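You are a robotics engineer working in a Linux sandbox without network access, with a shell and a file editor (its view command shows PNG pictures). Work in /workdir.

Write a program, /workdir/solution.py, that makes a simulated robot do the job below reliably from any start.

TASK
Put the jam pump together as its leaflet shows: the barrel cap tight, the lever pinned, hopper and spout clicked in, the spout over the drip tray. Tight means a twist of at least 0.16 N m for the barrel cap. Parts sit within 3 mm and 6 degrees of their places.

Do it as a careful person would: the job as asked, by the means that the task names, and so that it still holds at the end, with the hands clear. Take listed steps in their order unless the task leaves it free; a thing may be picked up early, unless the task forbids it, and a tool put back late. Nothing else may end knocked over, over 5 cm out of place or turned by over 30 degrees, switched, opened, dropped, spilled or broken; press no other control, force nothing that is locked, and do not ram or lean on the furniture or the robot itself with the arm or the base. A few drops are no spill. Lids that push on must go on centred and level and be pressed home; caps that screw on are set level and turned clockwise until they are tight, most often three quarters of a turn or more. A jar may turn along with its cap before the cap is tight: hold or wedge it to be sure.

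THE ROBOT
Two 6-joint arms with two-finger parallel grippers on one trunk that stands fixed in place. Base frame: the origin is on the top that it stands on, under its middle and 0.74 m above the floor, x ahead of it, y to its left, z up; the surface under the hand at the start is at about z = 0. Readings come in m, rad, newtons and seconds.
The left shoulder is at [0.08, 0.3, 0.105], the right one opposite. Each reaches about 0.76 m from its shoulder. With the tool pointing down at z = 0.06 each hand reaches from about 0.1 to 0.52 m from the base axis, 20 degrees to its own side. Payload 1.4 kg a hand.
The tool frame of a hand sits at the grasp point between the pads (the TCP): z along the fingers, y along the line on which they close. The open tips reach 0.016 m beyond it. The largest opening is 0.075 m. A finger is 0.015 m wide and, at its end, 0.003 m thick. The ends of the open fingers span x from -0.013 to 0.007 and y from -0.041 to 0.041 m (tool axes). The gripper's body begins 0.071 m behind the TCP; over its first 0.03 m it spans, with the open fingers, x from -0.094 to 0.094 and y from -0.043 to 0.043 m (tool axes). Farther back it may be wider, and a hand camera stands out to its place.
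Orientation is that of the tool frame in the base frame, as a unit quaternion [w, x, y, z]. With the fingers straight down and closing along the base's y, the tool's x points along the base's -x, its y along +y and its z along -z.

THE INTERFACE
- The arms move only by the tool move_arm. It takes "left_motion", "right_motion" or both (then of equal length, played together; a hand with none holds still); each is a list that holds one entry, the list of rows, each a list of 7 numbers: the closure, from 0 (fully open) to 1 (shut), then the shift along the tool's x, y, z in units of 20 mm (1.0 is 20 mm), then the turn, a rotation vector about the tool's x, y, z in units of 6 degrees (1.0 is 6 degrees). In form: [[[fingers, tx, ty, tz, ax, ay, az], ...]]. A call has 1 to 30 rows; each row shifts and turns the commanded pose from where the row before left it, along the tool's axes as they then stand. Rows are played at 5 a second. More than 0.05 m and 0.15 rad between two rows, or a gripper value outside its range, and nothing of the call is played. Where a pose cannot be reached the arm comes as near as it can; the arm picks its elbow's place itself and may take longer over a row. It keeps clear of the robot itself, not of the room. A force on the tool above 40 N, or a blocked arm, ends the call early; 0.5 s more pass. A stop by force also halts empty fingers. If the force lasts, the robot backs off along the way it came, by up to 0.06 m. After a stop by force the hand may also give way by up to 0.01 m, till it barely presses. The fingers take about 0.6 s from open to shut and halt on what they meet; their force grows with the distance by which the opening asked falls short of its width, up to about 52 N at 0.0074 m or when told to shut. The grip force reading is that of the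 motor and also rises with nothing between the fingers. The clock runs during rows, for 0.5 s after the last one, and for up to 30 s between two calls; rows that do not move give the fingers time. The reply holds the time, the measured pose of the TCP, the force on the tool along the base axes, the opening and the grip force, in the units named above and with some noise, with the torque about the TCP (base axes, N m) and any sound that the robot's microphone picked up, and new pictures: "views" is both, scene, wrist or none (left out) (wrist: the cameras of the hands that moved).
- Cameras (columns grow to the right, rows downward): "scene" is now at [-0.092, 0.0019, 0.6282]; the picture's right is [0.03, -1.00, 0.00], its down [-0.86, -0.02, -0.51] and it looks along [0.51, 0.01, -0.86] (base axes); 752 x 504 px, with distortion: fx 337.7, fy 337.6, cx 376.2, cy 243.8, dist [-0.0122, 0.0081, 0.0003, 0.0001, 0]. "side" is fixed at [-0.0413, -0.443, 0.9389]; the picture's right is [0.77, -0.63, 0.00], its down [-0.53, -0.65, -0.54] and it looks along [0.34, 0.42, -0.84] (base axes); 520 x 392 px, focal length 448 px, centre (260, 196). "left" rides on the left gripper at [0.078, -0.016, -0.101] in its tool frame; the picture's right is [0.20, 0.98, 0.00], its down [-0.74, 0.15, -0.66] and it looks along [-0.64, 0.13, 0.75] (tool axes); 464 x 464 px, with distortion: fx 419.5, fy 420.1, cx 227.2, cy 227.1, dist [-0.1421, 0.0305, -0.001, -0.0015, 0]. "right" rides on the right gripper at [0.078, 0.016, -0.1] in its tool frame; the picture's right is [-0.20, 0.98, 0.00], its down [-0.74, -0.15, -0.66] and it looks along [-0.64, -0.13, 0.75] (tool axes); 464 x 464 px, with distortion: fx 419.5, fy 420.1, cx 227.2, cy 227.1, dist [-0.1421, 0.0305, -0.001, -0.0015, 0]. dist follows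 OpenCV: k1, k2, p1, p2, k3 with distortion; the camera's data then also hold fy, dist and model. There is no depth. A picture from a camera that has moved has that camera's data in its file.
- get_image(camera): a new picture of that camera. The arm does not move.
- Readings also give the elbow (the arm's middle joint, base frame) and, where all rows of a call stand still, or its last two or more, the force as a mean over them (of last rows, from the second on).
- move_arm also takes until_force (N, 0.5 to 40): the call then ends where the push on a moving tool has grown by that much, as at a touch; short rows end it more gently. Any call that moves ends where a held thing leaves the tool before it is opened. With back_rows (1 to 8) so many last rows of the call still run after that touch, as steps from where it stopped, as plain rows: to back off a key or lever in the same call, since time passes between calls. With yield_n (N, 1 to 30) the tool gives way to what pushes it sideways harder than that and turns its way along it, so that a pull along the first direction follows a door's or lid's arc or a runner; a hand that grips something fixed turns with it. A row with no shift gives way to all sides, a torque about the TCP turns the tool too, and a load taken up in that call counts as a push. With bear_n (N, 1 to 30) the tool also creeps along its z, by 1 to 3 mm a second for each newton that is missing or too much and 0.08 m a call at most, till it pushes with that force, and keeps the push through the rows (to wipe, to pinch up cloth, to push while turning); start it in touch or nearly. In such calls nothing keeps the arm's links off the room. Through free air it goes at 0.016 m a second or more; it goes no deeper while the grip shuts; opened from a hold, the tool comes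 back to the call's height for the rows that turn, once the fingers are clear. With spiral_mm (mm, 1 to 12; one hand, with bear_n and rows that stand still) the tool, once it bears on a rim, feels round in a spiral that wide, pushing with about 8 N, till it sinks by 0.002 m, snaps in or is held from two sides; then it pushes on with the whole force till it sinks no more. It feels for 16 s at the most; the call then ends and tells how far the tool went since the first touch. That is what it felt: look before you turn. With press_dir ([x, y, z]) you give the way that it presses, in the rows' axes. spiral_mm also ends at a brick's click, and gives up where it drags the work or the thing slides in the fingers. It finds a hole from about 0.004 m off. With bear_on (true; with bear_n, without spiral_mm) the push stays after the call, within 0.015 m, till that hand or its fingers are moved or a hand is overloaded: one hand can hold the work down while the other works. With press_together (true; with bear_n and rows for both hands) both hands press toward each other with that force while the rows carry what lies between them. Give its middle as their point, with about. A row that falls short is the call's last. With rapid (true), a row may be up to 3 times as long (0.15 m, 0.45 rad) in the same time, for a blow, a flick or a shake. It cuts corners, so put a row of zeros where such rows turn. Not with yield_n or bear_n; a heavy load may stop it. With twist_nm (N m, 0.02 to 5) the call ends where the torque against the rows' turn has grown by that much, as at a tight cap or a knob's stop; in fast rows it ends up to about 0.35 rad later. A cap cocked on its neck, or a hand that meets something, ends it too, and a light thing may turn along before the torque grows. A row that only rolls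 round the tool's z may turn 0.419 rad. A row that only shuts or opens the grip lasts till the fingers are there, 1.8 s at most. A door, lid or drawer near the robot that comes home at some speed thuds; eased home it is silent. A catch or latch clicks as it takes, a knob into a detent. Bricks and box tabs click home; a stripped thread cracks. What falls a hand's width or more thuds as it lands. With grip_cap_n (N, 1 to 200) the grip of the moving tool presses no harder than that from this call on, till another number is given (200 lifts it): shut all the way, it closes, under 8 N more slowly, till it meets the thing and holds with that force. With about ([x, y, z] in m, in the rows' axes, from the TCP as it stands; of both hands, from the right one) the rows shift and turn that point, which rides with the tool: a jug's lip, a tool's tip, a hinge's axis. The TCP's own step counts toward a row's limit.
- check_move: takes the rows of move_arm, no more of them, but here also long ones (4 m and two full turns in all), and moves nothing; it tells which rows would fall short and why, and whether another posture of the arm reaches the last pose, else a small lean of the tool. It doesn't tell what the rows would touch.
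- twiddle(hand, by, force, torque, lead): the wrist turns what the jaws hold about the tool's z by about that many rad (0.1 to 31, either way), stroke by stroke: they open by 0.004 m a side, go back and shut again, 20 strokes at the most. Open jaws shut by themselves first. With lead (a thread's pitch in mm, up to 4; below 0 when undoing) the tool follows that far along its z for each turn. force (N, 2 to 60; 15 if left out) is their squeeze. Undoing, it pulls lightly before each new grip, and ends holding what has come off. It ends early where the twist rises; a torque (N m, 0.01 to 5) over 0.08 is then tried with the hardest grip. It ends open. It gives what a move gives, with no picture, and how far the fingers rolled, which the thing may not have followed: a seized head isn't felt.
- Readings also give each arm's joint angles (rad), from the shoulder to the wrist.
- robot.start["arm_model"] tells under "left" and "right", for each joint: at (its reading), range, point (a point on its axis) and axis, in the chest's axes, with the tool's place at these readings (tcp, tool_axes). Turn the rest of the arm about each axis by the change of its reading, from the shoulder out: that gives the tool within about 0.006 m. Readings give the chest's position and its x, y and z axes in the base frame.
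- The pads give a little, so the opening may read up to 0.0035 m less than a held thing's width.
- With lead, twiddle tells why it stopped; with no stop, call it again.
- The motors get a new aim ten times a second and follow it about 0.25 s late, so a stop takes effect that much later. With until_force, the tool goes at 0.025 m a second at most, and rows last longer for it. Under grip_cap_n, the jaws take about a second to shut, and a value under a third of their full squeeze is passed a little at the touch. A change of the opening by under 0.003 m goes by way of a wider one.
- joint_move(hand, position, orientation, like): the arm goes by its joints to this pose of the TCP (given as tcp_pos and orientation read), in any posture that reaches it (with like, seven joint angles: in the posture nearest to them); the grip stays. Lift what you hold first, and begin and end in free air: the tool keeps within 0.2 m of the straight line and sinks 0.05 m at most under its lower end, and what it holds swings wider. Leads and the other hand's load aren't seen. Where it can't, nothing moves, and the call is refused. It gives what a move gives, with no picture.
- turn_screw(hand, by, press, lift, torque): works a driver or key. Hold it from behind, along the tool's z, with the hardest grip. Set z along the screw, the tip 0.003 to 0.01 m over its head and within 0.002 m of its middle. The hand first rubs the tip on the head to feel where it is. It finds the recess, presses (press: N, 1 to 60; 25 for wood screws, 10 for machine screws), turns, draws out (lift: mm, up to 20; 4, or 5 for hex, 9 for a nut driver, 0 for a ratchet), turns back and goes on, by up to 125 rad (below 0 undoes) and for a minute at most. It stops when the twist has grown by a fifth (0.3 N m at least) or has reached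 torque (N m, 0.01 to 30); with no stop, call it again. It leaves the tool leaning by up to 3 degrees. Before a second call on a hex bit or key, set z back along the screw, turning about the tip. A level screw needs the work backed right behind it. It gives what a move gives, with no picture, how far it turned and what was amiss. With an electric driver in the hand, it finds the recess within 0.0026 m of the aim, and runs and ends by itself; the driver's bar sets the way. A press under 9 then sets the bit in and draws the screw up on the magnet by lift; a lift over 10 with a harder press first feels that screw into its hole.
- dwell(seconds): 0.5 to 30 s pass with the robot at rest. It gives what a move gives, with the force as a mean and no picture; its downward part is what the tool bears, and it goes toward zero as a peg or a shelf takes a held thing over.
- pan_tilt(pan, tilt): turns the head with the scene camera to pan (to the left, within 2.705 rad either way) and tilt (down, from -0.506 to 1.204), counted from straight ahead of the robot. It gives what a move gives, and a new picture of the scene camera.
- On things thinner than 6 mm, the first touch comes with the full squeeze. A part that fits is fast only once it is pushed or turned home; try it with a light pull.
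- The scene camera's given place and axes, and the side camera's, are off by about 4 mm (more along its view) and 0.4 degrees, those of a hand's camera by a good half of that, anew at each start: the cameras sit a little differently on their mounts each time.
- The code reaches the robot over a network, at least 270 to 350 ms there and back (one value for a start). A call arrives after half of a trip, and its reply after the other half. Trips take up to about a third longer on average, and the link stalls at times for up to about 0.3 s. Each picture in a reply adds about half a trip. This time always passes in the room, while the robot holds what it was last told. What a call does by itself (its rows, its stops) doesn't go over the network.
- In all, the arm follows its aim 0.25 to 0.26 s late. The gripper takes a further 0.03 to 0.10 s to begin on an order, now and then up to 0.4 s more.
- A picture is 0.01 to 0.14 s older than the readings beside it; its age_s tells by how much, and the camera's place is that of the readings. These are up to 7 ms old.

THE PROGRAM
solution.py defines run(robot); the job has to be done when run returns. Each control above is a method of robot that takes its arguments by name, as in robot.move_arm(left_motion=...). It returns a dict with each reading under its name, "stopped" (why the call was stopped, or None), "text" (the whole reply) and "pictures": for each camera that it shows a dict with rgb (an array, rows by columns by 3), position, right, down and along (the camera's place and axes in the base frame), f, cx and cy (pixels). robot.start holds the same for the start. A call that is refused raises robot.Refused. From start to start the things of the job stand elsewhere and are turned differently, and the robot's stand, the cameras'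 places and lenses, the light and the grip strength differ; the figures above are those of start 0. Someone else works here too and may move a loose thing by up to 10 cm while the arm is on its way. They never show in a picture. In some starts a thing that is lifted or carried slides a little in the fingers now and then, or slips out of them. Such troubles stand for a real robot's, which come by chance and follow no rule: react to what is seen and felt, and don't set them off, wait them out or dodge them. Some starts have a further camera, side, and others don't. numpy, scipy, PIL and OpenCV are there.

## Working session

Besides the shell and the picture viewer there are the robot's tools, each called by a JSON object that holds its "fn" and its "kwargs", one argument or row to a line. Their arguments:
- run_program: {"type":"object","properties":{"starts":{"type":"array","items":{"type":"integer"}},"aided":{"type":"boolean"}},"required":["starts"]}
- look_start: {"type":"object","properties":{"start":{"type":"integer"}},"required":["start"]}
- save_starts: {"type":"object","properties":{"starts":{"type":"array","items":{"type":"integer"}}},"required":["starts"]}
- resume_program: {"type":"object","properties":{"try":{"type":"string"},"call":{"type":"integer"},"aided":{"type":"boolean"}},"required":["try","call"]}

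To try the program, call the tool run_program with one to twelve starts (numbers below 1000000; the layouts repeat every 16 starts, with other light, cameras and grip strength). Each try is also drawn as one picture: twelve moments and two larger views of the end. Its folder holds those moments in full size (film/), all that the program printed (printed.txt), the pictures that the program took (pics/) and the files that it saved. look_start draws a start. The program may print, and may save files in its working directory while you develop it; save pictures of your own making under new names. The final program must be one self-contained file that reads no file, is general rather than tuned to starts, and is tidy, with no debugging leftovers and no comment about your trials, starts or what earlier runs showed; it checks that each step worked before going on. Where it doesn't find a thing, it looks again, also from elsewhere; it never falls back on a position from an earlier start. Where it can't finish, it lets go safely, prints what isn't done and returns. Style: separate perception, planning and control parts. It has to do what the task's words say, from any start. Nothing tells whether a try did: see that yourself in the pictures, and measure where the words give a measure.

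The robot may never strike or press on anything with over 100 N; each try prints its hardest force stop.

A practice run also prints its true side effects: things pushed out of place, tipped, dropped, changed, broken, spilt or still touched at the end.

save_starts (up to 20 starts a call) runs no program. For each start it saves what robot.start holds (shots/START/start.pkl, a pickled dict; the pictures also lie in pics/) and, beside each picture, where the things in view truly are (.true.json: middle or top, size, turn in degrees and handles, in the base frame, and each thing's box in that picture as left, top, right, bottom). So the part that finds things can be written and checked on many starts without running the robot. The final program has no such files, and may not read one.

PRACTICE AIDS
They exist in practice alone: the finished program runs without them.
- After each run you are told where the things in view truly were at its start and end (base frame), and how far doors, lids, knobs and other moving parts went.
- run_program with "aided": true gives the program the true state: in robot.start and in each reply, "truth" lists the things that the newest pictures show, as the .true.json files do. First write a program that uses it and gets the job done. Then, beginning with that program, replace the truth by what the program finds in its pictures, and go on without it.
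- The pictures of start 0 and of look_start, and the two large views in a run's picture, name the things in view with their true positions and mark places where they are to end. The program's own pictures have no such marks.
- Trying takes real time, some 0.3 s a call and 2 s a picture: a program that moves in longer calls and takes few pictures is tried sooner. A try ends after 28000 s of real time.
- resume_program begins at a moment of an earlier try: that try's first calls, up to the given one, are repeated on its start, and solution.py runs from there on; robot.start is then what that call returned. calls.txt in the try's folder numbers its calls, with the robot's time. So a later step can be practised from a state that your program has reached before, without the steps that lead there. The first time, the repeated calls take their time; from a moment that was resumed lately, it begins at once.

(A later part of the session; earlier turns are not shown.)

```bash
cd /workdir; cat src/00_header.py src/10_geometry.py src/20_shapes.py src/22_parts.py
```

```text
"""Assembles the jam pump as its leaflet shows."""
import dataclasses
import functools
import itertools
import math

import cv2
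import numpy as np
from scipy import ndimage
from scipy.sparse import csgraph
from scipy.spatial.transform import Rotation

# ======================================================================================
# Geometry: rigid transforms and the arms' kinematics
# ======================================================================================

MM = 1e-3
DEG = math.pi / 180
EX, EY, EZ = np.eye(3)
HANDS = ("left", "right")
SIDE = {"left": -1.0, "right": 1.0}
OTHER = {"left": "right", "right": "left"}


def unit(v):
    return np.asarray(v, float) / np.linalg.norm(v)


def wrap(angle):
    return (angle + math.pi) % (2 * math.pi) - math.pi


def skew(v):
    return np.array([[0, -v[2], v[1]], [v[2], 0, -v[0]], [-v[1], v[0], 0.0]])


def rot(vector):
    return cv2.Rodrigues(np.asarray(vector, float))[0]


def rotvec(matrix):
    return Rotation.from_matrix(matrix[:3, :3]).as_rotvec()


def rot_between(a, b):
    """The smallest rotation that takes direction a to direction b."""
    axis = np.cross(a, b)
    return rot(axis / (np.linalg.norm(axis) + 1e-12) * math.atan2(np.linalg.norm(axis), np.dot(a, b)))


def pose(position=(0, 0, 0), rotation=None):
    out = np.eye(4)
    out[:3, 3] = position
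    if rotation is not None:
        out[:3, :3] = rotation
    return out


def flat_pose(x, y, yaw, z=0.0):
    return pose((x, y, z), rot(EZ * yaw))


def turn(axis, angle):
    return pose(rotation=rot(np.asarray(axis, float) * angle))


def inv(frame):
    return pose(-frame[:3, :3].T @ frame[:3, 3], frame[:3, :3].T)


def apply(frame, points):
    return np.asarray(points, float) @ frame[:3, :3].T + frame[:3, 3]


def yaw_of(frame):
    return math.atan2(frame[1, 0], frame[0, 0])


def tilt_of(frame):
    return math.acos(np.clip(frame[2, 2], -1, 1))


def exp6(delta):
    return pose(delta[:3], rot(delta[3:]))


def log6(frame):
    return np.r_[frame[:3, 3], rotvec(frame)]


def adjoint(frame):
    """Carries a small motion from the frame's own axes to those that the frame is given in."""
    out = np.zeros((6, 6))
    out[:3, :3] = out[3:, 3:] = frame[:3, :3]
    out[:3, 3:] = skew(frame[:3, 3]) @ frame[:3, :3]
    return out


def spread(shift, angle):
    """Covariance of a pose from its standard deviations in mm and degrees."""
    return np.diag(np.r_[np.ones(3) * shift * MM, np.ones(3) * angle * DEG] ** 2)


def blend(a, b, share):
    return pose(a[:3, 3] + share * (b[:3, 3] - a[:3, 3]), a[:3, :3] @ rot(share * rotvec(inv(a) @ b)))


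def gap(a, b):
    """Distance and angle between two poses."""
    return np.linalg.norm(a[:3, 3] - b[:3, 3]), np.linalg.norm(rotvec(inv(a) @ b))


def shifted(frame, offset):
    return pose(frame[:3, 3] + offset, frame[:3, :3])


UPPER_ARM, FOREARM, FOREARM_BEND, WRIST_LINK = 0.264, math.hypot(0.06, 0.245), math.atan2(0.06, 0.245), 0.074
WRIST_TO_TCP = np.array([0.044, 0.0, 0.1663])
JOINT_LOW = np.array([-2.583, -1.536, 0.035, -1.536, -1.536, -2.059])
JOINT_HIGH = np.array([3.019, 2.059, 3.054, 1.536, 1.536, 2.059])


def arm_root(hand):
    return np.array([0.06, -0.3 * SIDE[hand], 0.0])


def _axis_rotations(axis, angles):
    i, j = (axis + 1) % 3, (axis + 2) % 3
    out = np.zeros(np.shape(angles) + (3, 3))
    out[..., axis, axis] = 1
    out[..., i, i] = out[..., j, j] = np.cos(angles)
    out[..., j, i] = np.sin(angles)
    out[..., i, j] = -out[..., j, i]
    return out


def link_frames(hand, q):
    """Frames (..., 7, 4, 4) at the six joints and at the TCP, for joint angles (..., 6)."""
    q, s = np.asarray(q, float), SIDE[hand]
    chain = ((arm_root(hand), 2, s * q[..., 0]), ((0.02, 0, 0.105), 1, q[..., 1]), ((0, 0, UPPER_ARM), 1, q[..., 2]),
             ((-0.06, 0, 0.245), 1, q[..., 3]), ((0, 0, WRIST_LINK), 0, s * q[..., 4]), ((0, 0, 0), 2, s * q[..., 5]),
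             (WRIST_TO_TCP, 2, 0 * q[..., 5]))
    out = np.zeros(q.shape[:-1] + (7, 4, 4))
    out[..., 3, 3] = 1
    rotation, position = np.eye(3), np.zeros(3)
    for k, (offset, axis, angle) in enumerate(chain):
        position = position + rotation @ np.asarray(offset, float)
        rotation = rotation @ _axis_rotations(axis, angle)
        out[..., k, :3, :3], out[..., k, :3, 3] = rotation, position
    return out


def forward(hand, q):
    return link_frames(hand, q)[..., 6, :, :]


def inverse(hand, tool):
    """Joint angles (..., 6) for tool poses (..., 4, 4); NaN where the arm is too short."""
    s, rotation = SIDE[hand], tool[..., :3, :3]
    wrist = tool[..., :3, 3] - rotation @ WRIST_TO_TCP - arm_root(hand)
    swing = np.arctan2(wrist[..., 1], wrist[..., 0])
    m = _axis_rotations(2, -swing) @ rotation
    pitch = (np.arctan2(m[..., 0, 2], m[..., 2, 2]) + 0.5) % (2 * math.pi) - 0.5
    out = np.hypot(wrist[..., 0], wrist[..., 1]) - 0.02 - WRIST_LINK * np.sin(pitch)
    up = wrist[..., 2] - 0.105 - WRIST_LINK * np.cos(pitch)
    cosine = (out ** 2 + up ** 2 - UPPER_ARM ** 2 - FOREARM ** 2) / (2 * UPPER_ARM * FOREARM)
    bend = np.where(np.abs(cosine) <= 1, np.arccos(np.clip(cosine, -1, 1)), np.nan)
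    lean = np.arctan2(out, up) - np.arctan2(FOREARM * np.sin(bend), UPPER_ARM + FOREARM * np.cos(bend))
    elbow = bend + FOREARM_BEND
    return np.stack([s * swing, lean, elbow, pitch - lean - elbow, s * np.arcsin(np.clip(-m[..., 1, 2], -1, 1)),
                     s * np.arctan2(m[..., 1, 0], m[..., 1, 1])], -1)


def joint_margin(q):
    """How far the joints are from their ends, in rad; a nearly straight elbow counts as an end."""
    room = np.minimum(q - JOINT_LOW, JOINT_HIGH - q)
    room[..., 2] = np.minimum(room[..., 2], 0.5 * (q[..., 2] - FOREARM_BEND - 0.15))
    return np.nan_to_num(room.min(-1), nan=-1.0)



STIFFNESS = np.array([80.0, 80.0, 80.0, 10.0, 10.0, 10.0])
LINK_MASSES = ((1, (0, 0, 0.13), 1.5), (2, (-0.05, 0, 0.13), 1.0), (3, (-0.03, 0, 0.04), 0.45),
               (4, (0, 0, 0.01), 0.37), (5, (0, 0, 0.07), 0.7))


def joint_axes(hand, frames):
    s = SIDE[hand]
    return np.stack([sign * frames[..., k, :3, axis]
                     for k, (axis, sign) in enumerate(((2, s), (1, 1), (1, 1), (1, 1), (0, s), (2, s)))], -2)


def arm_jacobian(hand, frames, point):
    """Velocity of a point that rides with the tool, and the tool's rate of turn, for each joint."""
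    axes = joint_axes(hand, frames)
    return np.r_[np.cross(axes, point - frames[:6, :3, 3]).T, axes.T]


def gravity_torques(hand, frames):
    axes, torques = joint_axes(hand, frames), np.zeros(frames.shape[:-3] + (6,))
    for link, centre, mass in LINK_MASSES:
        where = frames[..., link, :3, :3] @ np.array(centre) + frames[..., link, :3, 3]
        lever, axis = where[..., None, :] - frames[..., :link + 1, :3, 3], axes[..., :link + 1, :]
        torques[..., :link + 1] += 9.81 * mass * (axis[..., 1] * lever[..., 0] - axis[..., 0] * lever[..., 1])
    return torques


# ======================================================================================
# Shapes: edges that a camera can see and solids that hide them (written in mm)
# ======================================================================================

class Shape:
    """A rigid thing as sampled edges, round outlines, and the boxes and cylinders that fill it.

    The first `opaque` solids (all, if that is None) block the view.
    """

    def __init__(self, spacing=2.0):
        self.spacing = spacing
        self.points, self.tangents = np.zeros((0, 3)), np.zeros((0, 3))
        self.limbs, self.spheres, self.solids = [], [], []
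        self.opaque = None

    def _edge(self, points, tangents):
        self.points = np.r_[self.points, np.asarray(points) * MM]
        self.tangents = np.r_[self.tangents, tangents]

    def _count(self, length):
        return max(2, int(length / self.spacing + 0.37))

    def line(self, a, b, trim=0.0):
        a, b = np.array(a, float), np.array(b, float)
        along = unit(b - a)
        a, b = a + trim * along, b - trim * along
        n = self._count(np.linalg.norm(b - a))
        self._edge(a + np.outer((np.arange(n) + 0.5) / n, b - a), np.tile(along, (n, 1)))

    def rectangle(self, x0, x1, y0, y1, z, trim=0.0):
        corners = [(x0, y0, z), (x1, y0, z), (x1, y1, z), (x0, y1, z)]
        for k in range(4):
            self.line(corners[k - 1], corners[k], trim)

    def circle(self, centre, radius, axis=EZ, arc=(0.0, 2 * math.pi)):
        n = max(4, self._count(radius * (arc[1] - arc[0])))
        angle = arc[0] + (np.arange(n) + 0.5) / n * (arc[1] - arc[0])
        frame = rot_between(EZ, axis)
        outward = np.c_[np.cos(angle), np.sin(angle), 0 * angle] @ frame.T
        self._edge(np.asarray(centre) + radius * outward, np.cross(axis, outward))

    def limb(self, a, b, radius_a, radius_b=None):
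        """The outline of a cylinder or cone from a to b."""
        a, b = np.array(a, float), np.array(b, float)
        radius_b = radius_a if radius_b is None else radius_b
        self.limbs.append((a * MM, b * MM, radius_a * MM, radius_b * MM, self._count(np.linalg.norm(b - a))))

    def sphere(self, centre, radius):
        self.spheres.append((np.array(centre) * MM, radius * MM))

    def box(self, x0, x1, y0, y1, z0, z1):
        low, high = np.array([x0, y0, z0]) * MM, np.array([x1, y1, z1]) * MM
        self.solids.append((False, pose((low + high) / 2), (high - low) / 2))

    def cylinder(self, a, b, radius):
        a, b = np.array(a, float) * MM, np.array(b, float) * MM
        half = np.array([radius * MM, radius * MM, np.linalg.norm(b - a) / 2])
        self.solids.append((True, pose((a + b) / 2, rot_between(EZ, unit(b - a))), half))

    def rod(self, a, b, radius):
        self.cylinder(a, b, radius)
        self.limb(a, b, radius)

    def slab(self, x0, x1, y0, y1, z0, z1, radius):
        """A box with rounded edges; its outline depends on where it is seen from."""
        r = radius
        self.box(x0 + r, x1 - r, y0 + r, y1 - r, z0, z1)
        self.box(x0, x1, y0 + r, y1 - r, z0 + r, z1 - r)
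        self.box(x0 + r, x1 - r, y0, y1, z0 + r, z1 - r)
        corners = [(x0 + r, y0 + r), (x1 - r, y0 + r), (x1 - r, y1 - r), (x0 + r, y1 - r)]
        for k in range(4):
            self.limb((*corners[k - 1], z1 - r), (*corners[k], z1 - r), r)
            self.limb((*corners[k], z0 + r), (*corners[k], z1 - r), r)

    def rounded_rectangle(self, a, b, radius, z):
        for k, (x, y) in enumerate(((1, 1), (-1, 1), (-1, -1), (1, -1))):
            self.circle((x * (a - radius), y * (b - radius), z), radius, arc=(k * math.pi / 2, (k + 1) * math.pi / 2))
        for sign in (-1, 1):
            self.line((sign * a, radius - b, z), (sign * a, b - radius, z))
            self.line((radius - a, sign * b, z), (a - radius, sign * b, z))

    def drum(self, x, y, radius, z0, z1, rims=()):
        """An upright cylinder with its outline, and circles given as (radius, height)."""
        self.cylinder((x, y, z0), (x, y, z1), radius)
        self.limb((x, y, z0), (x, y, z1), radius)
        for r, z in rims:
            self.circle((x, y, z), r)

    def _limbs(self):
        """One row for each sample of an outline: start, end, both radii and the share of the way."""
        rows = [np.r_[a, b, ra, rb, (k + 0.5) / n] for a, b, ra, rb, n in self.limbs for k in range(n)]
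        return np.array(rows).reshape(-1, 9)

    def _solids(self):
        is_round, frames, halves = (np.array(column) for column in zip(*self.solids))
        return is_round, frames[:, :3, :3], frames[:, None, :3, 3], halves[:, None]

    def cloud(self):
        """Points on the surface, about a centimetre apart."""
        points = np.concatenate([self.edges_from(eye)[0] for eye in (EX, EY, EX + EY, EX - EY)])
        return points[np.unique(np.rint(points / 0.009), axis=0, return_index=True)[1]]

    def bounds(self):
        _, axes, middles, halves = self._solids
        reach = halves @ np.abs(axes).transpose(0, 2, 1)
        return (middles - reach).min((0, 1)), (middles + reach).max((0, 1))

    def distance(self, points):
        """How far each point is from the nearest solid; negative inside."""
        is_round, axes, middles, halves = self._solids
        local = np.abs((points - middles) @ axes)
        local[is_round, :, 0] = np.hypot(local[is_round, :, 0], local[is_round, :, 1])
        local[is_round, :, 1] = 0
        beyond = local - halves
        inside = np.minimum(np.maximum(np.maximum(beyond[..., 0], beyond[..., 1]), beyond[..., 2]), 0)
        outside = np.maximum(beyond, 0)
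        return (np.sqrt(np.einsum("kni,kni->kn", outside, outside)) + inside).min(0)

    def edges_from(self, eye):
        """Edge points and their tangents, with the outlines as they are seen from eye."""
        points, tangents = [self.points], [self.tangents]
        a, b, ra, rb, share = np.split(self._limbs, (3, 6, 7, 8), axis=1)
        length = np.linalg.norm(b - a, axis=1, keepdims=True)
        axis = (b - a) / length
        along = ((eye - a) * axis).sum(1, keepdims=True)
        across = eye - a - axis * along
        reach = np.linalg.norm(across, axis=1, keepdims=True) + 1e-9
        cosine = (ra + (rb - ra) / length * along) / reach
        seen = np.abs(cosine[:, 0]) < 1
        aside = np.sqrt(np.maximum(1 - cosine ** 2, 0)) * np.cross(axis, across)
        for sign in (-1, 1):
            outward = (cosine * across + sign * aside) / reach
            start, run = a + ra * outward, b - a + (rb - ra) * outward
            points.append((start + share * run)[seen])
            tangents.append((run / np.linalg.norm(run, axis=1, keepdims=True))[seen])
        for centre, radius in self.spheres:
            sight = unit(eye - centre)
            angle = np.arange(32) * math.pi / 16
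            outward = np.c_[np.cos(angle), np.sin(angle), 0 * angle] @ rot_between(EZ, sight).T
            lean = radius / np.linalg.norm(eye - centre)
            points.append(centre + radius * (math.sqrt(1 - lean ** 2) * outward + lean * sight))
            tangents.append(np.cross(sight, outward))
        return np.concatenate(points), np.concatenate(tangents)

    def hides(self, points, eye, grow):
        """Which points have one of the solids, grown by that much, between them and the eye."""
        if not self.solids:
            return np.zeros(len(points), bool)
        is_round, axes, middles, halves = (column[:self.opaque] for column in self._solids)
        start, ray = (points - middles) @ axes, (eye - points) @ axes + 1e-10
        halves = np.maximum(halves + grow, 0.1 * MM)
        first, second = (-halves - start) / ray, (halves - start) / ray
        near, far = np.minimum(first, second), np.maximum(first, second)
        enter = np.maximum(np.maximum(near[..., 0], near[..., 1]), np.maximum(near[..., 2], 0))
        leave = np.minimum(np.minimum(far[..., 0], far[..., 1]), np.minimum(far[..., 2], 1))
        (x, y), (dx, dy) = start[is_round].transpose(2, 0, 1)[:2], ray[is_round].transpose(2, 0, 1)[:2]
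        a, b = dx * dx + dy * dy, dx * x + dy * y
        root = np.sqrt(np.maximum(b * b - a * (x * x + y * y - halves[is_round, :, 0] ** 2), 0))
        enter[is_round] = np.maximum(enter[is_round], (-b - root) / a)
        leave[is_round] = np.minimum(leave[is_round], (-b + root) / a)
        return (enter < leave).any(0)


# ======================================================================================
# The pump's parts. Each frame lies on the table under its part; the base's x points to its back.
# ======================================================================================

NECK, BARREL, SOCKET, HINGE, TRAY_BAY = (54.3, 52.3), (5.3, -52.1), (-9.9, 14.2), (80.7, -52.1), (-63.3, 13.1)
HINGE_HEIGHT = 149.0


def base_shape():
    s = Shape(2.5)
    s.slab(-98, 83.3, -98, 98, 0.7, 10.7, 4)
    s.slab(-24.7, 91.3, -87.9, 87.9, 10.7, 59.7, 1.5)
    s.rectangle(-94.1, -32.5, -38.8, 65, 16.7, trim=1)
    s.rectangle(-92.1, -34.5, -36.8, 63, 16.7, trim=1)
    s.spacing, deck = 2.0, 59.7
    s.drum(*NECK, 27, deck, 76.8, rims=[(27, 76.8), (27, deck)])
    s.drum(*NECK, 22.9, 76.8, 92.3, rims=[(22.9, 92.3), (17.6, 91.6)])
    s.drum(*BARREL, 19.2, deck, 110, rims=[(18, 111.9), (15.2, 111.9), (19.2, deck)])
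    s.drum(*SOCKET, 13, deck, 74.6, rims=[(12.8, 74.6), (8.7, 74.6), (13, deck)])
    front, back, right, left, floor, top = 68.9, 96.0, -65.8, -38.3, 140.0, 165.1
    s.box(front, back, right, left, deck, floor)
    s.line((front, right, floor), (front, left, floor))
    s.line((front, right, deck), (front, left, deck))
    for y, inward in ((right, 1), (left, -1)):
        s.box(front, back, *sorted((y, y + 7.2 * inward)), floor, top)
        s.line((front, y, deck), (front, y, top))
        s.line((back, y, deck), (back, y, top))
        s.line((front, y + 7.2 * inward, floor), (front, y + 7.2 * inward, top - 3))
        s.line((front, y, top), (back, y, top))
        s.line((front, y + 4.8 * inward, top), (back, y + 4.8 * inward, top))
        s.line((front, y, deck), (back - 5, y, deck))
        s.circle((HINGE[0], y, HINGE_HEIGHT), 4.3, EY)
    return s


def tray_shape():
    s = Shape(2.0)
    s.rounded_rectangle(26.2, 48.2, 6.7, 17)
    s.rounded_rectangle(25.0, 47.0, 5.5, 17)
    s.rounded_rectangle(25.4, 47.5, 6.7, 0)
    s.box(-25.2, 25.2, -47.2, 47.2, 0, 16.5)
    return s


def ball_shape():
    s = Shape()
    s.sphere((0, 0, 8), 8)
    s.cylinder((0, 0, 2.5), (0, 0, 13.5), 5.5)
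    return s


def cage_shape():
    s = Shape(1.2)
    s.drum(0, 0, 17.4, 0, 6.5, rims=[(17.4, 6.5), (17.4, 1.5)])
    s.drum(0, 0, 5.9, 6.5, 29, rims=[(5.4, 30)])
    return s


def piston_shape():
    s = Shape(1.2)
    s.drum(0, 0, 12.9, 1, 14.7, rims=[(12.9, 14.7), (12.8, 1.1), (13, 6.1), (13, 8.4)])
    s.drum(0, 0, 4.95, 14.7, 79, rims=[(3.9, 80)])
    return s


def cap_shape():
    s = Shape(1.5)
    s.drum(0, 0, 24.7, 0, 14, rims=[(24.7, 0)])
    s.drum(0, 0, 23.9, 14, 18, rims=[(23.9, 18), (5.3, 18)])
    return s


def lever_shape():
    """Its origin is under the hole; the handle points along -x."""
    s = Shape(2.0)
    s.box(-101.4, 9.8, -5.85, 5.85, 0, 17.7)
    s.rectangle(-101.4, 9.8, -5.85, 5.85, 17.7, trim=0.5)
    for y in (-5.85, 5.85):
        s.line((-101.4, y, 0.2), (9.8, y, 0.2))
        s.line((9.8, y, 0), (9.8, y, 17.7))
        s.circle((0, y, 9), 4.5, EY)
    s.rod((-150, 0, 9), (-102, 0, 9), 8.8)
    s.circle((-152.5, 0, 9), 7.4, EX)
    s.circle((-101.4, 0, 9), 8.8, EX)
    return s


def pin_shape():
    """Its origin is under the head's inner face; the shaft points along y."""
    s = Shape(1.2)
    corners = [(10.9 * math.cos(k * math.pi / 3), 9.5 + 10.9 * math.sin(k * math.pi / 3)) for k in range(6)]
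    for k, (x, z) in enumerate(corners):
        s.line((x, -21, z), (x, 0, z), trim=1.5)
        for y in (-21, 0):
            s.line((x, y, z), (corners[k - 1][0], y, corners[k - 1][1]), trim=1)
    s.cylinder((0, -21, 9.5), (0, 0, 9.5), 9.8)
    s.rod((0, 0, 9.5), (0, 29.5, 9.5), 3.9)
    s.limb((0, 29.5, 9.5), (0, 33.1, 9.5), 3.9, 2.3)
    s.circle((0, 33.1, 9.5), 2.3, EY)
    return s


def spout_shape():
    """Its origin is under the stem; the tube points along -x."""
    s = Shape(1.5)
    s.drum(0, 0, 11.1, 14.2, 40, rims=[(9.9, 41), (11.1, 14.2)])
    s.drum(0, 0, 7, 0, 14.2, rims=[(7, 0)])
    s.rod((-11, 0, 33), (-40, 0, 33), 3.7)
    s.limb((-40, 0, 33), (-62, 0, 33), 3.7, 2.7)
    s.cylinder((-40, 0, 33), (-62, 0, 33), 2.7)
    s.circle((-62, 0, 33), 2.7, EX)
    return s


def hopper_shape():
    s = Shape(2.0)
    s.drum(0, 0, 26.8, 0, 19.5, rims=[(26.8, 0), (26.8, 19.5), (23.1, 19.5)])
    s.opaque = 1
    s.limb((0, 0, 19.5), (0, 0, 64), 27.6, 46.1)
    s.drum(0, 0, 46.1, 64, 104, rims=[(47.1, 104), (42.9, 104)])
    s.cylinder((0, 0, 19.5), (0, 0, 42), 35)
    s.cylinder((0, 0, 42), (0, 0, 64), 44)
    return s


def lid_shape():
    s = Shape(2.0)
    s.drum(0, 0, 47.6, 7.5, 10.4, rims=[(47.6, 7.7), (47.6, 10.4)])
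    s.cylinder((0, 0, 0), (0, 0, 7.5), 41)
    s.spacing = 1.2
    s.drum(0, 0, 6.8, 14, 23.7)
    s.drum(0, 0, 10.7, 23.7, 32.5, rims=[(10.7, 23.7), (10.5, 33)])
    return s


def leaflet_shape():
    """The board on its easel, with the origin under the middle of its lower edge."""
    s = Shape(6.0)
    corners = [(0, -210, 2), (0, 210, 2), (97, 210, 265), (97, -210, 265)]
    for k in range(4):
        s.line(corners[k - 1], corners[k], trim=3)
    s.solids.append((False, pose((0.051, 0, 0.1325), rot(EY * math.atan2(97, 263))), np.array([0.003, 0.21, 0.141])))
    s.box(97, 193, -210, 210, 0, 200)
    return s


SHAPES = {"base": base_shape(), "tray": tray_shape(), "ball": ball_shape(), "cage": cage_shape(),
          "piston": piston_shape(), "cap": cap_shape(), "lever": lever_shape(), "pin": pin_shape(),
          "spout": spout_shape(), "hopper": hopper_shape(), "lid": lid_shape(), "leaflet": leaflet_shape()}
```

```bash
cd /workdir; cat src/24_body.py src/30_edges.py src/32_belief.py
```

```text
# ======================================================================================
# The robot's body as spheres (written in mm)
# ======================================================================================

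CAMERA_MOUNT = {"left": exp6(np.array([0.0781, -0.0161, -0.1006, -0.5994, -0.4877, 1.304])),
                "right": exp6(np.array([0.0781, 0.0163, -0.0996, -0.514, -0.633, 1.6898]))}
FULL_OPENING = 0.075
FINGER_SLICES = ((16, -7.5, 6.5, 2.1), (0, -19.5, 7.4, 4.3), (-14, -30, 8, 6.3), (-32, -43, 8.5, 13.5),
                 (-52, -60, 9, 21.5), (-62, -68, 9, 25))  # z, back and front x, and thickness at the front


def _chain(link, a, b, radius, count, spreads=0):
    return [(link, *point, radius, spreads) for point in np.linspace(a, b, count)]


def _arm_spheres(hand):
    """Rows of link, centre, radius and the share of the opening by which the sphere moves along y."""
    rows = []
    for sign in (-1, 1):
        for z, back, front, thick in FINGER_SLICES:
            rows += _chain(6, (front - thick / 2, sign * thick / 2, z - (thick / 2 if z > 0 else 0)),
                           (back + thick / 4, sign * thick / 4, z - (thick / 2 if z > 0 else 0)), thick / 2, 3, sign / 2)
        rows += _chain(6, (-10, sign * 22, -66), (-60, sign * 22, -66), 9, 3, sign / 2)
    fingers = len(rows)
    for y in (-33, 0, 33):
        rows += _chain(6, (-8, y, -80), (-78, y, -80), 15, 4)
    rows += _chain(6, (-44, 0, -105), (-44, 0, -180), 32, 4) + _chain(6, (-84, 0, -100), (-84, 0, -100), 19, 1)
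    rows += _chain(6, (0, 0, -118), (60, 12 * SIDE[hand], -120), 11, 4)
    rows += _chain(6, (84, 16 * SIDE[hand], -107), (84, 16 * SIDE[hand], -107), 19, 1)
    hand_end = len(rows)
    for angle in np.arange(6) * math.pi / 3:
        rows += _chain(3, (-78, 18 * math.cos(angle), 74 + 18 * math.sin(angle)), (0, 0, 0), 15, 1)
    rows += _chain(3, (-50, 0, 74), (-40, 0, 30), 36, 2) + _chain(3, (0, 0, 0), (0, 0, 0), 38, 1)
    rows += _chain(2, (-60, 0, 210), (-60, 0, 100), 33, 4)
    forearm_end = len(rows)
    rows += _chain(2, (-55, 0, 55), (0, 0, 0), 48, 3) + _chain(1, (0, 0, 215), (0, 0, 45), 37, 6)
    rows += _chain(0, (20, 0, 105), (10, 0, 70), 46, 2) + _chain(0, (0, 0, 30), (0, 0, 30), 46, 1)
    rows = np.array(rows)
    return rows[:, 0].astype(int), rows[:, 1:4] * MM, rows[:, 4] * MM, rows[:, 5], (fingers, hand_end, forearm_end)


ARM_SPHERES = {hand: _arm_spheres(hand) for hand in HANDS}
FINGERS_END, HAND_END, FOREARM_END = ARM_SPHERES["left"][4]
SPHERE_RADII = ARM_SPHERES["left"][2]
OUTER_SPHERES = np.r_[0:FINGERS_END:7, FINGERS_END:HAND_END]


def arm_spheres(hand, frames, opening):
    """Centres (..., spheres, 3) for link frames (..., 7, 4, 4)."""
    links, centres, _, spreads, _ = ARM_SPHERES[hand]
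    centres = centres + np.outer(spreads * opening, EY)
    out = np.empty(frames.shape[:-3] + centres.shape)
    for link in np.unique(links):
        frame = frames[..., link, :, :]
        out[..., links == link, :] = centres[links == link] @ frame[..., :3, :3].swapaxes(-1, -2) + frame[..., None, :3, 3]
    return out


def stand_shape():
    """The head's mast and the plates that the arms stand on."""
    s = Shape()
    s.cylinder((0, 0, 0), (0, 0, 75), 47)
    s.cylinder((0, 0, 60), (-140, 0, 560), 24)
    s.cylinder((-130, 0, 540), (-130, 0, 700), 75)
    for y in (-300, 300):
        s.box(22, 100, y - 102, y + 102, 0, 8)
    return s


STAND = stand_shape()


# ======================================================================================
# Perception, part 1: pictures, and fitting shapes to their edges
# ======================================================================================

MAP_BORDER = 110


class Picture:
    """One picture with its lens and the camera's place as the robot reads it."""

    def __init__(self, data, camera=None):
        self.camera = camera
        self.rgb = np.asarray(data["rgb"])[..., :3]
        self.height, self.width = self.rgb.shape[:2]
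        self.focal = np.array([data["f"], data.get("fy", data["f"])])
        self.centre = np.array([data["cx"], data["cy"]])
        self.dist = np.array(data.get("dist", np.zeros(5)), float)
        axes = np.array([data["right"], data["down"], data["along"]]).T
        self.frame = pose(data["position"], Rotation.from_matrix(axes).as_matrix())
        self.blocked = np.zeros(self.rgb.shape[:2], bool)
        self.tone = cv2.GaussianBlur(np.log(self.rgb.astype(np.float32) + 22), (0, 0), 0.7)
        self._edge_maps = None

    def project(self, points):
        """Pixels of points that are given in the camera's axes."""
        depth = np.maximum(points[..., 2], 1e-3)
        x, y = np.clip(points[..., 0] / depth, -1.5, 1.5), np.clip(points[..., 1] / depth, -1.5, 1.5)
        k1, k2, p1, p2, _ = self.dist
        r2 = x * x + y * y
        gain = 1 + r2 * (k1 + k2 * r2)
        return np.stack([x * gain + 2 * p1 * x * y + p2 * (r2 + 2 * x * x),
                         y * gain + p1 * (r2 + 2 * y * y) + 2 * p2 * x * y], -1) * self.focal + self.centre

    def rays(self, pixels):
        """Directions, in the camera's axes, of pixels."""
        matrix = np.array([[self.focal[0], 0, self.centre[0]], [0, self.focal[1], self.centre[1]], [0, 0, 1]])
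        flat = cv2.undistortPoints(np.asarray(pixels, float).reshape(-1, 1, 2), matrix, self.dist)[:, 0]
        return np.c_[flat, np.ones(len(flat))]

    def shows(self, pixels, border=3):
        """Which pixels lie in the picture and are not covered by the hand."""
        size = np.array([self.width, self.height])
        inside = ((pixels >= border) & (pixels <= size - 1 - border)).all(-1)
        index = np.clip(np.rint(pixels).astype(int), 0, size - 1)
        return inside & ~self.blocked[index[..., 1], index[..., 0]]

    def edge_maps(self):
        """Edge strength, from 0 to 1, across each of eight directions, with an empty border."""
        if self._edge_maps is None:
            gx = cv2.Sobel(self.tone, cv2.CV_32F, 1, 0, scale=0.125)
            gy = cv2.Sobel(self.tone, cv2.CV_32F, 0, 1, scale=0.125)
            xx, yy, xy = (gx * gx).mean(2), (gy * gy).mean(2), (gx * gy).mean(2)
            size = strength(np.sqrt(xx + yy)) * ~self.blocked
            maps = []
            for angle in np.arange(8) * math.pi / 8:
                c, s = math.cos(angle), math.sin(angle)
                share = (c * c * xx + 2 * c * s * xy + s * s * yy) / (xx + yy + 1e-9)
                maps.append((size * share ** 3).astype(np.float32))
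            self._edge_maps = np.pad(maps, ((0, 0), (MAP_BORDER, MAP_BORDER), (MAP_BORDER, MAP_BORDER)))
        return self._edge_maps


def strength(gradient):
    return gradient ** 2 / (gradient ** 2 + 0.022 ** 2)


def seen_edges(picture, shape, placed, others=()):
    """The shape's visible edge points, with their pixels and normals, when it is placed so in the camera's axes."""
    back = inv(placed)
    points, tangents = shape.edges_from(back[:3, 3])
    local = apply(placed, points)
    pixels = picture.project(local)
    ahead = picture.project(apply(placed, points + 1e-4 * tangents)) - pixels
    length = np.linalg.norm(ahead, axis=1)
    keep = picture.shows(pixels) & (local[:, 2] > 0.02) & (length * local[:, 2] > 0.2e-4 * picture.focal[0])
    keep[keep] = ~shape.hides(points[keep], back[:3, 3], -0.5 * MM)
    for other, other_placed, grow in others:
        other_back = inv(other_placed)
        keep[keep] = ~other.hides(apply(other_back, local[keep]), other_back[:3, 3], grow)
    normals = np.c_[-ahead[keep, 1], ahead[keep, 0]] / length[keep, None]
    return points[keep], pixels[keep], normals, keep


def nearest_edges(picture, pixels, normals, sigma):
    """For each pixel the offset along its normal to the likeliest edge, and that edge's weight."""
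    steps = np.arange(-math.ceil(5 * sigma) - 3, math.ceil(5 * sigma) + 4) * 0.5
    profile = 0
    for slide in (-1.2, 0.0, 1.2):
        base = pixels + slide * np.c_[normals[:, 1], -normals[:, 0]]
        grid = (base[:, None] + steps[None, :, None] * normals[:, None]).astype(np.float32)
        profile = profile + cv2.remap(picture.tone, grid, None, cv2.INTER_LINEAR, borderMode=cv2.BORDER_REPLICATE)
    slope = np.sqrt(((profile[:, 3:] - profile[:, :-3]) ** 2).mean(2)) / 4.5
    steps = steps[:-3] + 0.75
    before, here, after = slope[:, :-2], slope[:, 1:-1], slope[:, 2:]
    offset = steps[1:-1] + 0.25 * (before - after) / np.minimum(before - 2 * here + after, -1e-9)
    weight = np.where((here >= before) & (here > after), strength(here) * np.exp(-0.5 * (offset / sigma) ** 2), 0)
    best = weight.argmax(1)
    rows = np.arange(len(pixels))
    found = weight[rows, best] > 0
    return np.where(found, offset[rows, best], 0), weight[rows, best]


def edge_jacobian(picture, placed, points, normals):
    """How far each edge pixel moves along its normal for a small motion of the shape in its own axes."""
    local = apply(placed, points)
    pixels = picture.project(local)
    slope = np.stack([((picture.project(local + 1e-5 * axis) - pixels) * normals).sum(1) for axis in np.eye(3)], 1)
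    slope = slope @ placed[:3, :3] / 1e-5
    return np.c_[slope, np.cross(points, slope)]


class Fit:
    """A shape's pose in the camera's axes, what the picture tells about it, and how well the edges agree."""

    def __init__(self, placed, information, support, count):
        self.placed, self.information, self.support, self.count = placed, information, support, count
        self.surprise = 0.0


def refine(picture, shape, start, expected, covariance, others=(), sigmas=(3, 3, 2, 2, 1.4, 1.0, 1.0)):
    """Pulls the shape onto the edges near start, held back by a prior on its pose."""
    placed, prior = start, np.linalg.inv(covariance)
    information, support, count = np.zeros((6, 6)), 0.0, 0
    for sigma in sigmas:
        points, pixels, normals, _ = seen_edges(picture, shape, placed, others)
        count = len(points)
        if count < 8:
            return Fit(placed, np.zeros((6, 6)), 0.0, count)
        offset, weight = nearest_edges(picture, pixels, normals, sigma)
        jacobian = edge_jacobian(picture, placed, points, normals)
        weighted = jacobian.T * weight / (1.0 + count / 150)
        information = weighted @ jacobian
        step = np.linalg.solve(information + prior, weighted @ offset + prior @ log6(inv(placed) @ expected))
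        placed, support = placed @ exp6(step), weight.mean()
    return Fit(placed, information, support, count)


def best_shifts(picture, shape, placed, reach, others=(), count=3):
    """The best (score, pose) when the shape's outline is slid over the picture by up to reach pixels."""
    points, pixels, normals, _ = seen_edges(picture, shape, placed, others)
    if len(points) < 8:
        return []
    pick = np.linspace(0, len(points) - 1, min(len(points), 300)).astype(int)
    maps = picture.edge_maps()
    bins = np.rint(np.arctan2(normals[pick, 1], normals[pick, 0]) * 8 / math.pi).astype(int) % 8
    score = np.zeros((2 * reach + 1, 2 * reach + 1), np.float32)
    for b, (x, y) in zip(bins, np.rint(pixels[pick]).astype(int) + MAP_BORDER - reach):
        score += maps[b, y:y + 2 * reach + 1, x:x + 2 * reach + 1]
    score = cv2.GaussianBlur(score / len(pick), (0, 0), 1.0)
    rows, columns = np.nonzero(score == ndimage.maximum_filter(score, 7))
    middle = apply(placed, points.mean(0))
    pixel, out = picture.project(middle), []
    for k in np.argsort(-score[rows, columns])[:count]:
        ray = picture.rays(pixel + (columns[k] - reach, rows[k] - reach))[0]
        out.append((float(score[rows[k], columns[k]]), shifted(placed, ray * middle[2] - middle)))
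    return out


def start_poses(picture, shape, expected, covariance, others):
    """Poses that cover the ways in which the outline may be deformed, and how far it may be shifted in pixels."""
    points, pixels, _, _ = seen_edges(picture, shape, expected, others)
    if len(points) < 8:
        return [], 0
    root = np.linalg.cholesky(covariance)
    moved = np.array([picture.project(apply(expected @ exp6(column), points)) - pixels for column in root.T])
    slide = moved.mean(1)
    ways, sizes, _ = np.linalg.svd((moved - slide[:, None]).reshape(6, -1) / math.sqrt(len(points)), full_matrices=False)
    counts = np.minimum(np.floor(sizes[:3] / 1.1), (3, 2, 1))
    grid = itertools.product(*(np.arange(-n, n + 1) * 2.6 / (n + 0.5) for n in counts))
    reach = min(MAP_BORDER, int(3.2 * np.linalg.norm(slide, 2)) + 5)
    return [expected @ exp6(root @ ways[:, :3] @ np.array(g)) for g in grid], reach


def locate(picture, shape, expected, covariance, others=()):
    """The best fit of a shape whose pose in the camera's axes is roughly known; None if it is out of view."""
    starts, reach = start_poses(picture, shape, expected, covariance, others)
    if not starts:
        return None
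    found = sorted((hit for start in starts for hit in best_shifts(picture, shape, start, reach, others)),
                   key=lambda hit: -hit[0])
    prior = np.linalg.inv(covariance)
    fits = [refine(picture, shape, start, expected, covariance, others)
            for start in [expected] + [placed for _, placed in found[:3]]]
    most = max(fit.count for fit in fits) + 1
    for fit in fits:
        offset = log6(inv(expected) @ fit.placed)
        fit.surprise = math.sqrt(offset @ prior @ offset)
    return max(fits, key=lambda fit: fit.support * (fit.count / most) ** 0.3 - 0.004 * fit.surprise ** 2)


# ======================================================================================
# Perception, part 2: a Kalman filter over the arms' errors, the cameras' mounts and the things' poses
# ======================================================================================

OFFSET, SLOP, FLEX, ROOT = slice(0, 6), slice(6, 12), slice(12, 18), slice(18, 24)
SLOP_SPREAD = np.array([0.13, 0.07, 0.09, 0.1, 0.1, 0.12]) * DEG


def on_table(shift, angle):
    """Covariance of a thing that stands on the table, from mm and degrees."""
    return spread(np.array([shift, shift, 0.15]), np.array([0.05, 0.05, angle]))


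class ArmModel:
    """Where an arm truly is for given joint readings."""

    def __init__(self, hand, errors):
        self.hand, self.offsets, self.flex = hand, errors[OFFSET] + errors[SLOP], errors[FLEX]
        foot = pose(arm_root(hand))
        self.root = foot @ exp6(errors[ROOT]) @ inv(foot)

    def torques(self, q):
        return gravity_torques(self.hand, link_frames(self.hand, q))

    def frames(self, q, load=0.0):
        return self.root @ link_frames(self.hand, q + self.offsets + self.flex * (self.torques(q) + load))

    def tool(self, q, load=0.0):
        return self.frames(q, load)[..., 6, :, :]

    def joints(self, tool, load=0.0):
        """The readings that put the tool at these true poses; NaN where there are none."""
        q = inverse(self.hand, inv(self.root) @ tool) - self.offsets
        return q - self.flex * (self.torques(q) + load)


def arm_prior(hand):
    """Mean and covariance of an arm's errors; in a usual posture they nearly cancel at the fingertips."""
    mean = np.zeros(24)
    mean[FLEX] = np.array([0, 0.035, 0.08, 0.4, 0.7, 0]) * DEG
    root = np.diag(np.r_[np.array([0.8, 0.8, 1.3, 3.2, 1.8, 2.6]) * DEG, SLOP_SPREAD,
                         np.array([0.01, 0.025, 0.06, 0.15, 0.3, 0.01]) * DEG,
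                         np.array([5, 5, 4]) * MM, np.array([0.5, 0.6, 0.02]) * DEG])
    frames = link_frames(hand, np.array([0.3, 0.45, 1.45, 1.2, 0, 0]))
    root[18:21, OFFSET] = -arm_jacobian(hand, frames, frames[6, :3, 3])[:3] @ root[OFFSET, OFFSET]
    return mean, root @ root.T


class Belief:
    """Each thing hangs on a parent: the room (None), a hand or another thing."""

    def __init__(self):
        self.mean, self.covariance = np.zeros(0), np.zeros((0, 0))
        self.slots, self.parents, self.nominal = {}, {}, {}
        self.joints = {}
        for hand in HANDS:
            self._reset(hand, *arm_prior(hand))
            self.put(hand + " camera", hand, CAMERA_MOUNT[hand], spread(np.array([1.8, 1.8, 2.5]), 0.25))
        self.put("head", None, pose(), spread(0.01, 0.001))
        self.put("scene camera", "head", pose(), spread(np.array([3.5, 3.5, 5]), 0.4))

    def _reset(self, name, mean, covariance):
        if name not in self.slots:
            self.slots[name] = slice(len(self.mean), len(self.mean) + len(mean))
            self.mean, self.covariance = np.r_[self.mean, mean], np.pad(self.covariance, (0, len(mean)))
        slot = self.slots[name]
        self.covariance[slot], self.covariance[:, slot] = 0, 0
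        self.mean[slot], self.covariance[slot, slot] = mean, covariance

    def put(self, name, parent, frame, covariance):
        self._reset(name, np.zeros(6), covariance)
        self.parents[name], self.nominal[name] = parent, frame

    def forget(self, name):
        self.parents.pop(name, None)

    def loosen(self, name, covariance):
        self.covariance[self.slots[name], self.slots[name]] += covariance

    def things(self):
        return [name for name in SHAPES if name in self.parents]

    def arm(self, hand):
        return ArmModel(hand, self.mean[self.slots[hand]].copy())

    def read(self, hand, q):
        """Takes new joint readings; the joints' play is drawn anew as far as they have moved."""
        moved = np.abs(q - self.joints.get(hand, q)).max()
        self.joints[hand] = q
        if moved > 0.2 * DEG:
            kept = 0.9 * math.exp(-moved / 0.5)
            index = np.arange(len(self.mean))[self.slots[hand]][SLOP]
            self.mean[index] *= kept
            self.covariance[index] *= kept
            self.covariance[:, index] *= kept
            self.covariance[index, index] += (1 - kept ** 2) * SLOP_SPREAD ** 2

    def local(self, name):
        return self.nominal[name] @ exp6(self.mean[self.slots[name]])

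    def where(self, name):
        if name is None:
            return pose()
        if name in HANDS:
            return self.arm(name).tool(self.joints[name])
        return self.where(self.parents[name]) @ self.local(name)

    def _linearise(self, name, joints):
        """A pose in the room, and its small motion in the room's axes for a change of the state."""
        if name is None:
            return pose(), np.zeros((6, len(self.mean)))
        if name in HANDS:
            model, jacobian = self.arm(name), np.zeros((6, len(self.mean)))
            frames = model.frames(joints[name])
            twists = arm_jacobian(name, frames, np.zeros(3))
            jacobian[:, self.slots[name]] = np.c_[twists, twists, twists * model.torques(joints[name]),
                                                  adjoint(pose(arm_root(name)))]
            return frames[6], jacobian
        parent, jacobian = self._linearise(self.parents[name], joints)
        frame = parent @ self.local(name)
        jacobian[:, self.slots[name]] += adjoint(frame)
        return frame, jacobian

    def relative(self, viewer, name, joints=None):
        """A thing's pose as seen from a viewer, and its small motion in its own axes for a change of the state."""
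        joints = {**self.joints, **(joints or {})}
        (eye, eye_jacobian), (frame, jacobian) = self._linearise(viewer, joints), self._linearise(name, joints)
        return inv(eye) @ frame, adjoint(inv(frame)) @ (jacobian - eye_jacobian)

    def expect(self, viewer, name, joints=None):
        placed, jacobian = self.relative(viewer, name, joints)
        return placed, jacobian @ self.covariance @ jacobian.T

    def update(self, camera, name, fit, floor):
        """Takes in a fit that was made with this belief, widened by floor, as its prior."""
        before = self.mean.copy()
        for _ in range(3):
            placed, jacobian = self.relative(camera, name)
            cross = self.covariance @ jacobian.T
            expected = jacobian @ cross + floor
            surprise = log6(inv(placed) @ fit.placed) + jacobian @ (self.mean - before)
            self.mean = before + cross @ np.linalg.solve(expected, surprise)
        shrink = cross @ np.linalg.solve(fit.information @ expected + np.eye(6), fit.information) @ cross.T
        self.covariance -= (shrink + shrink.T) / 2
```

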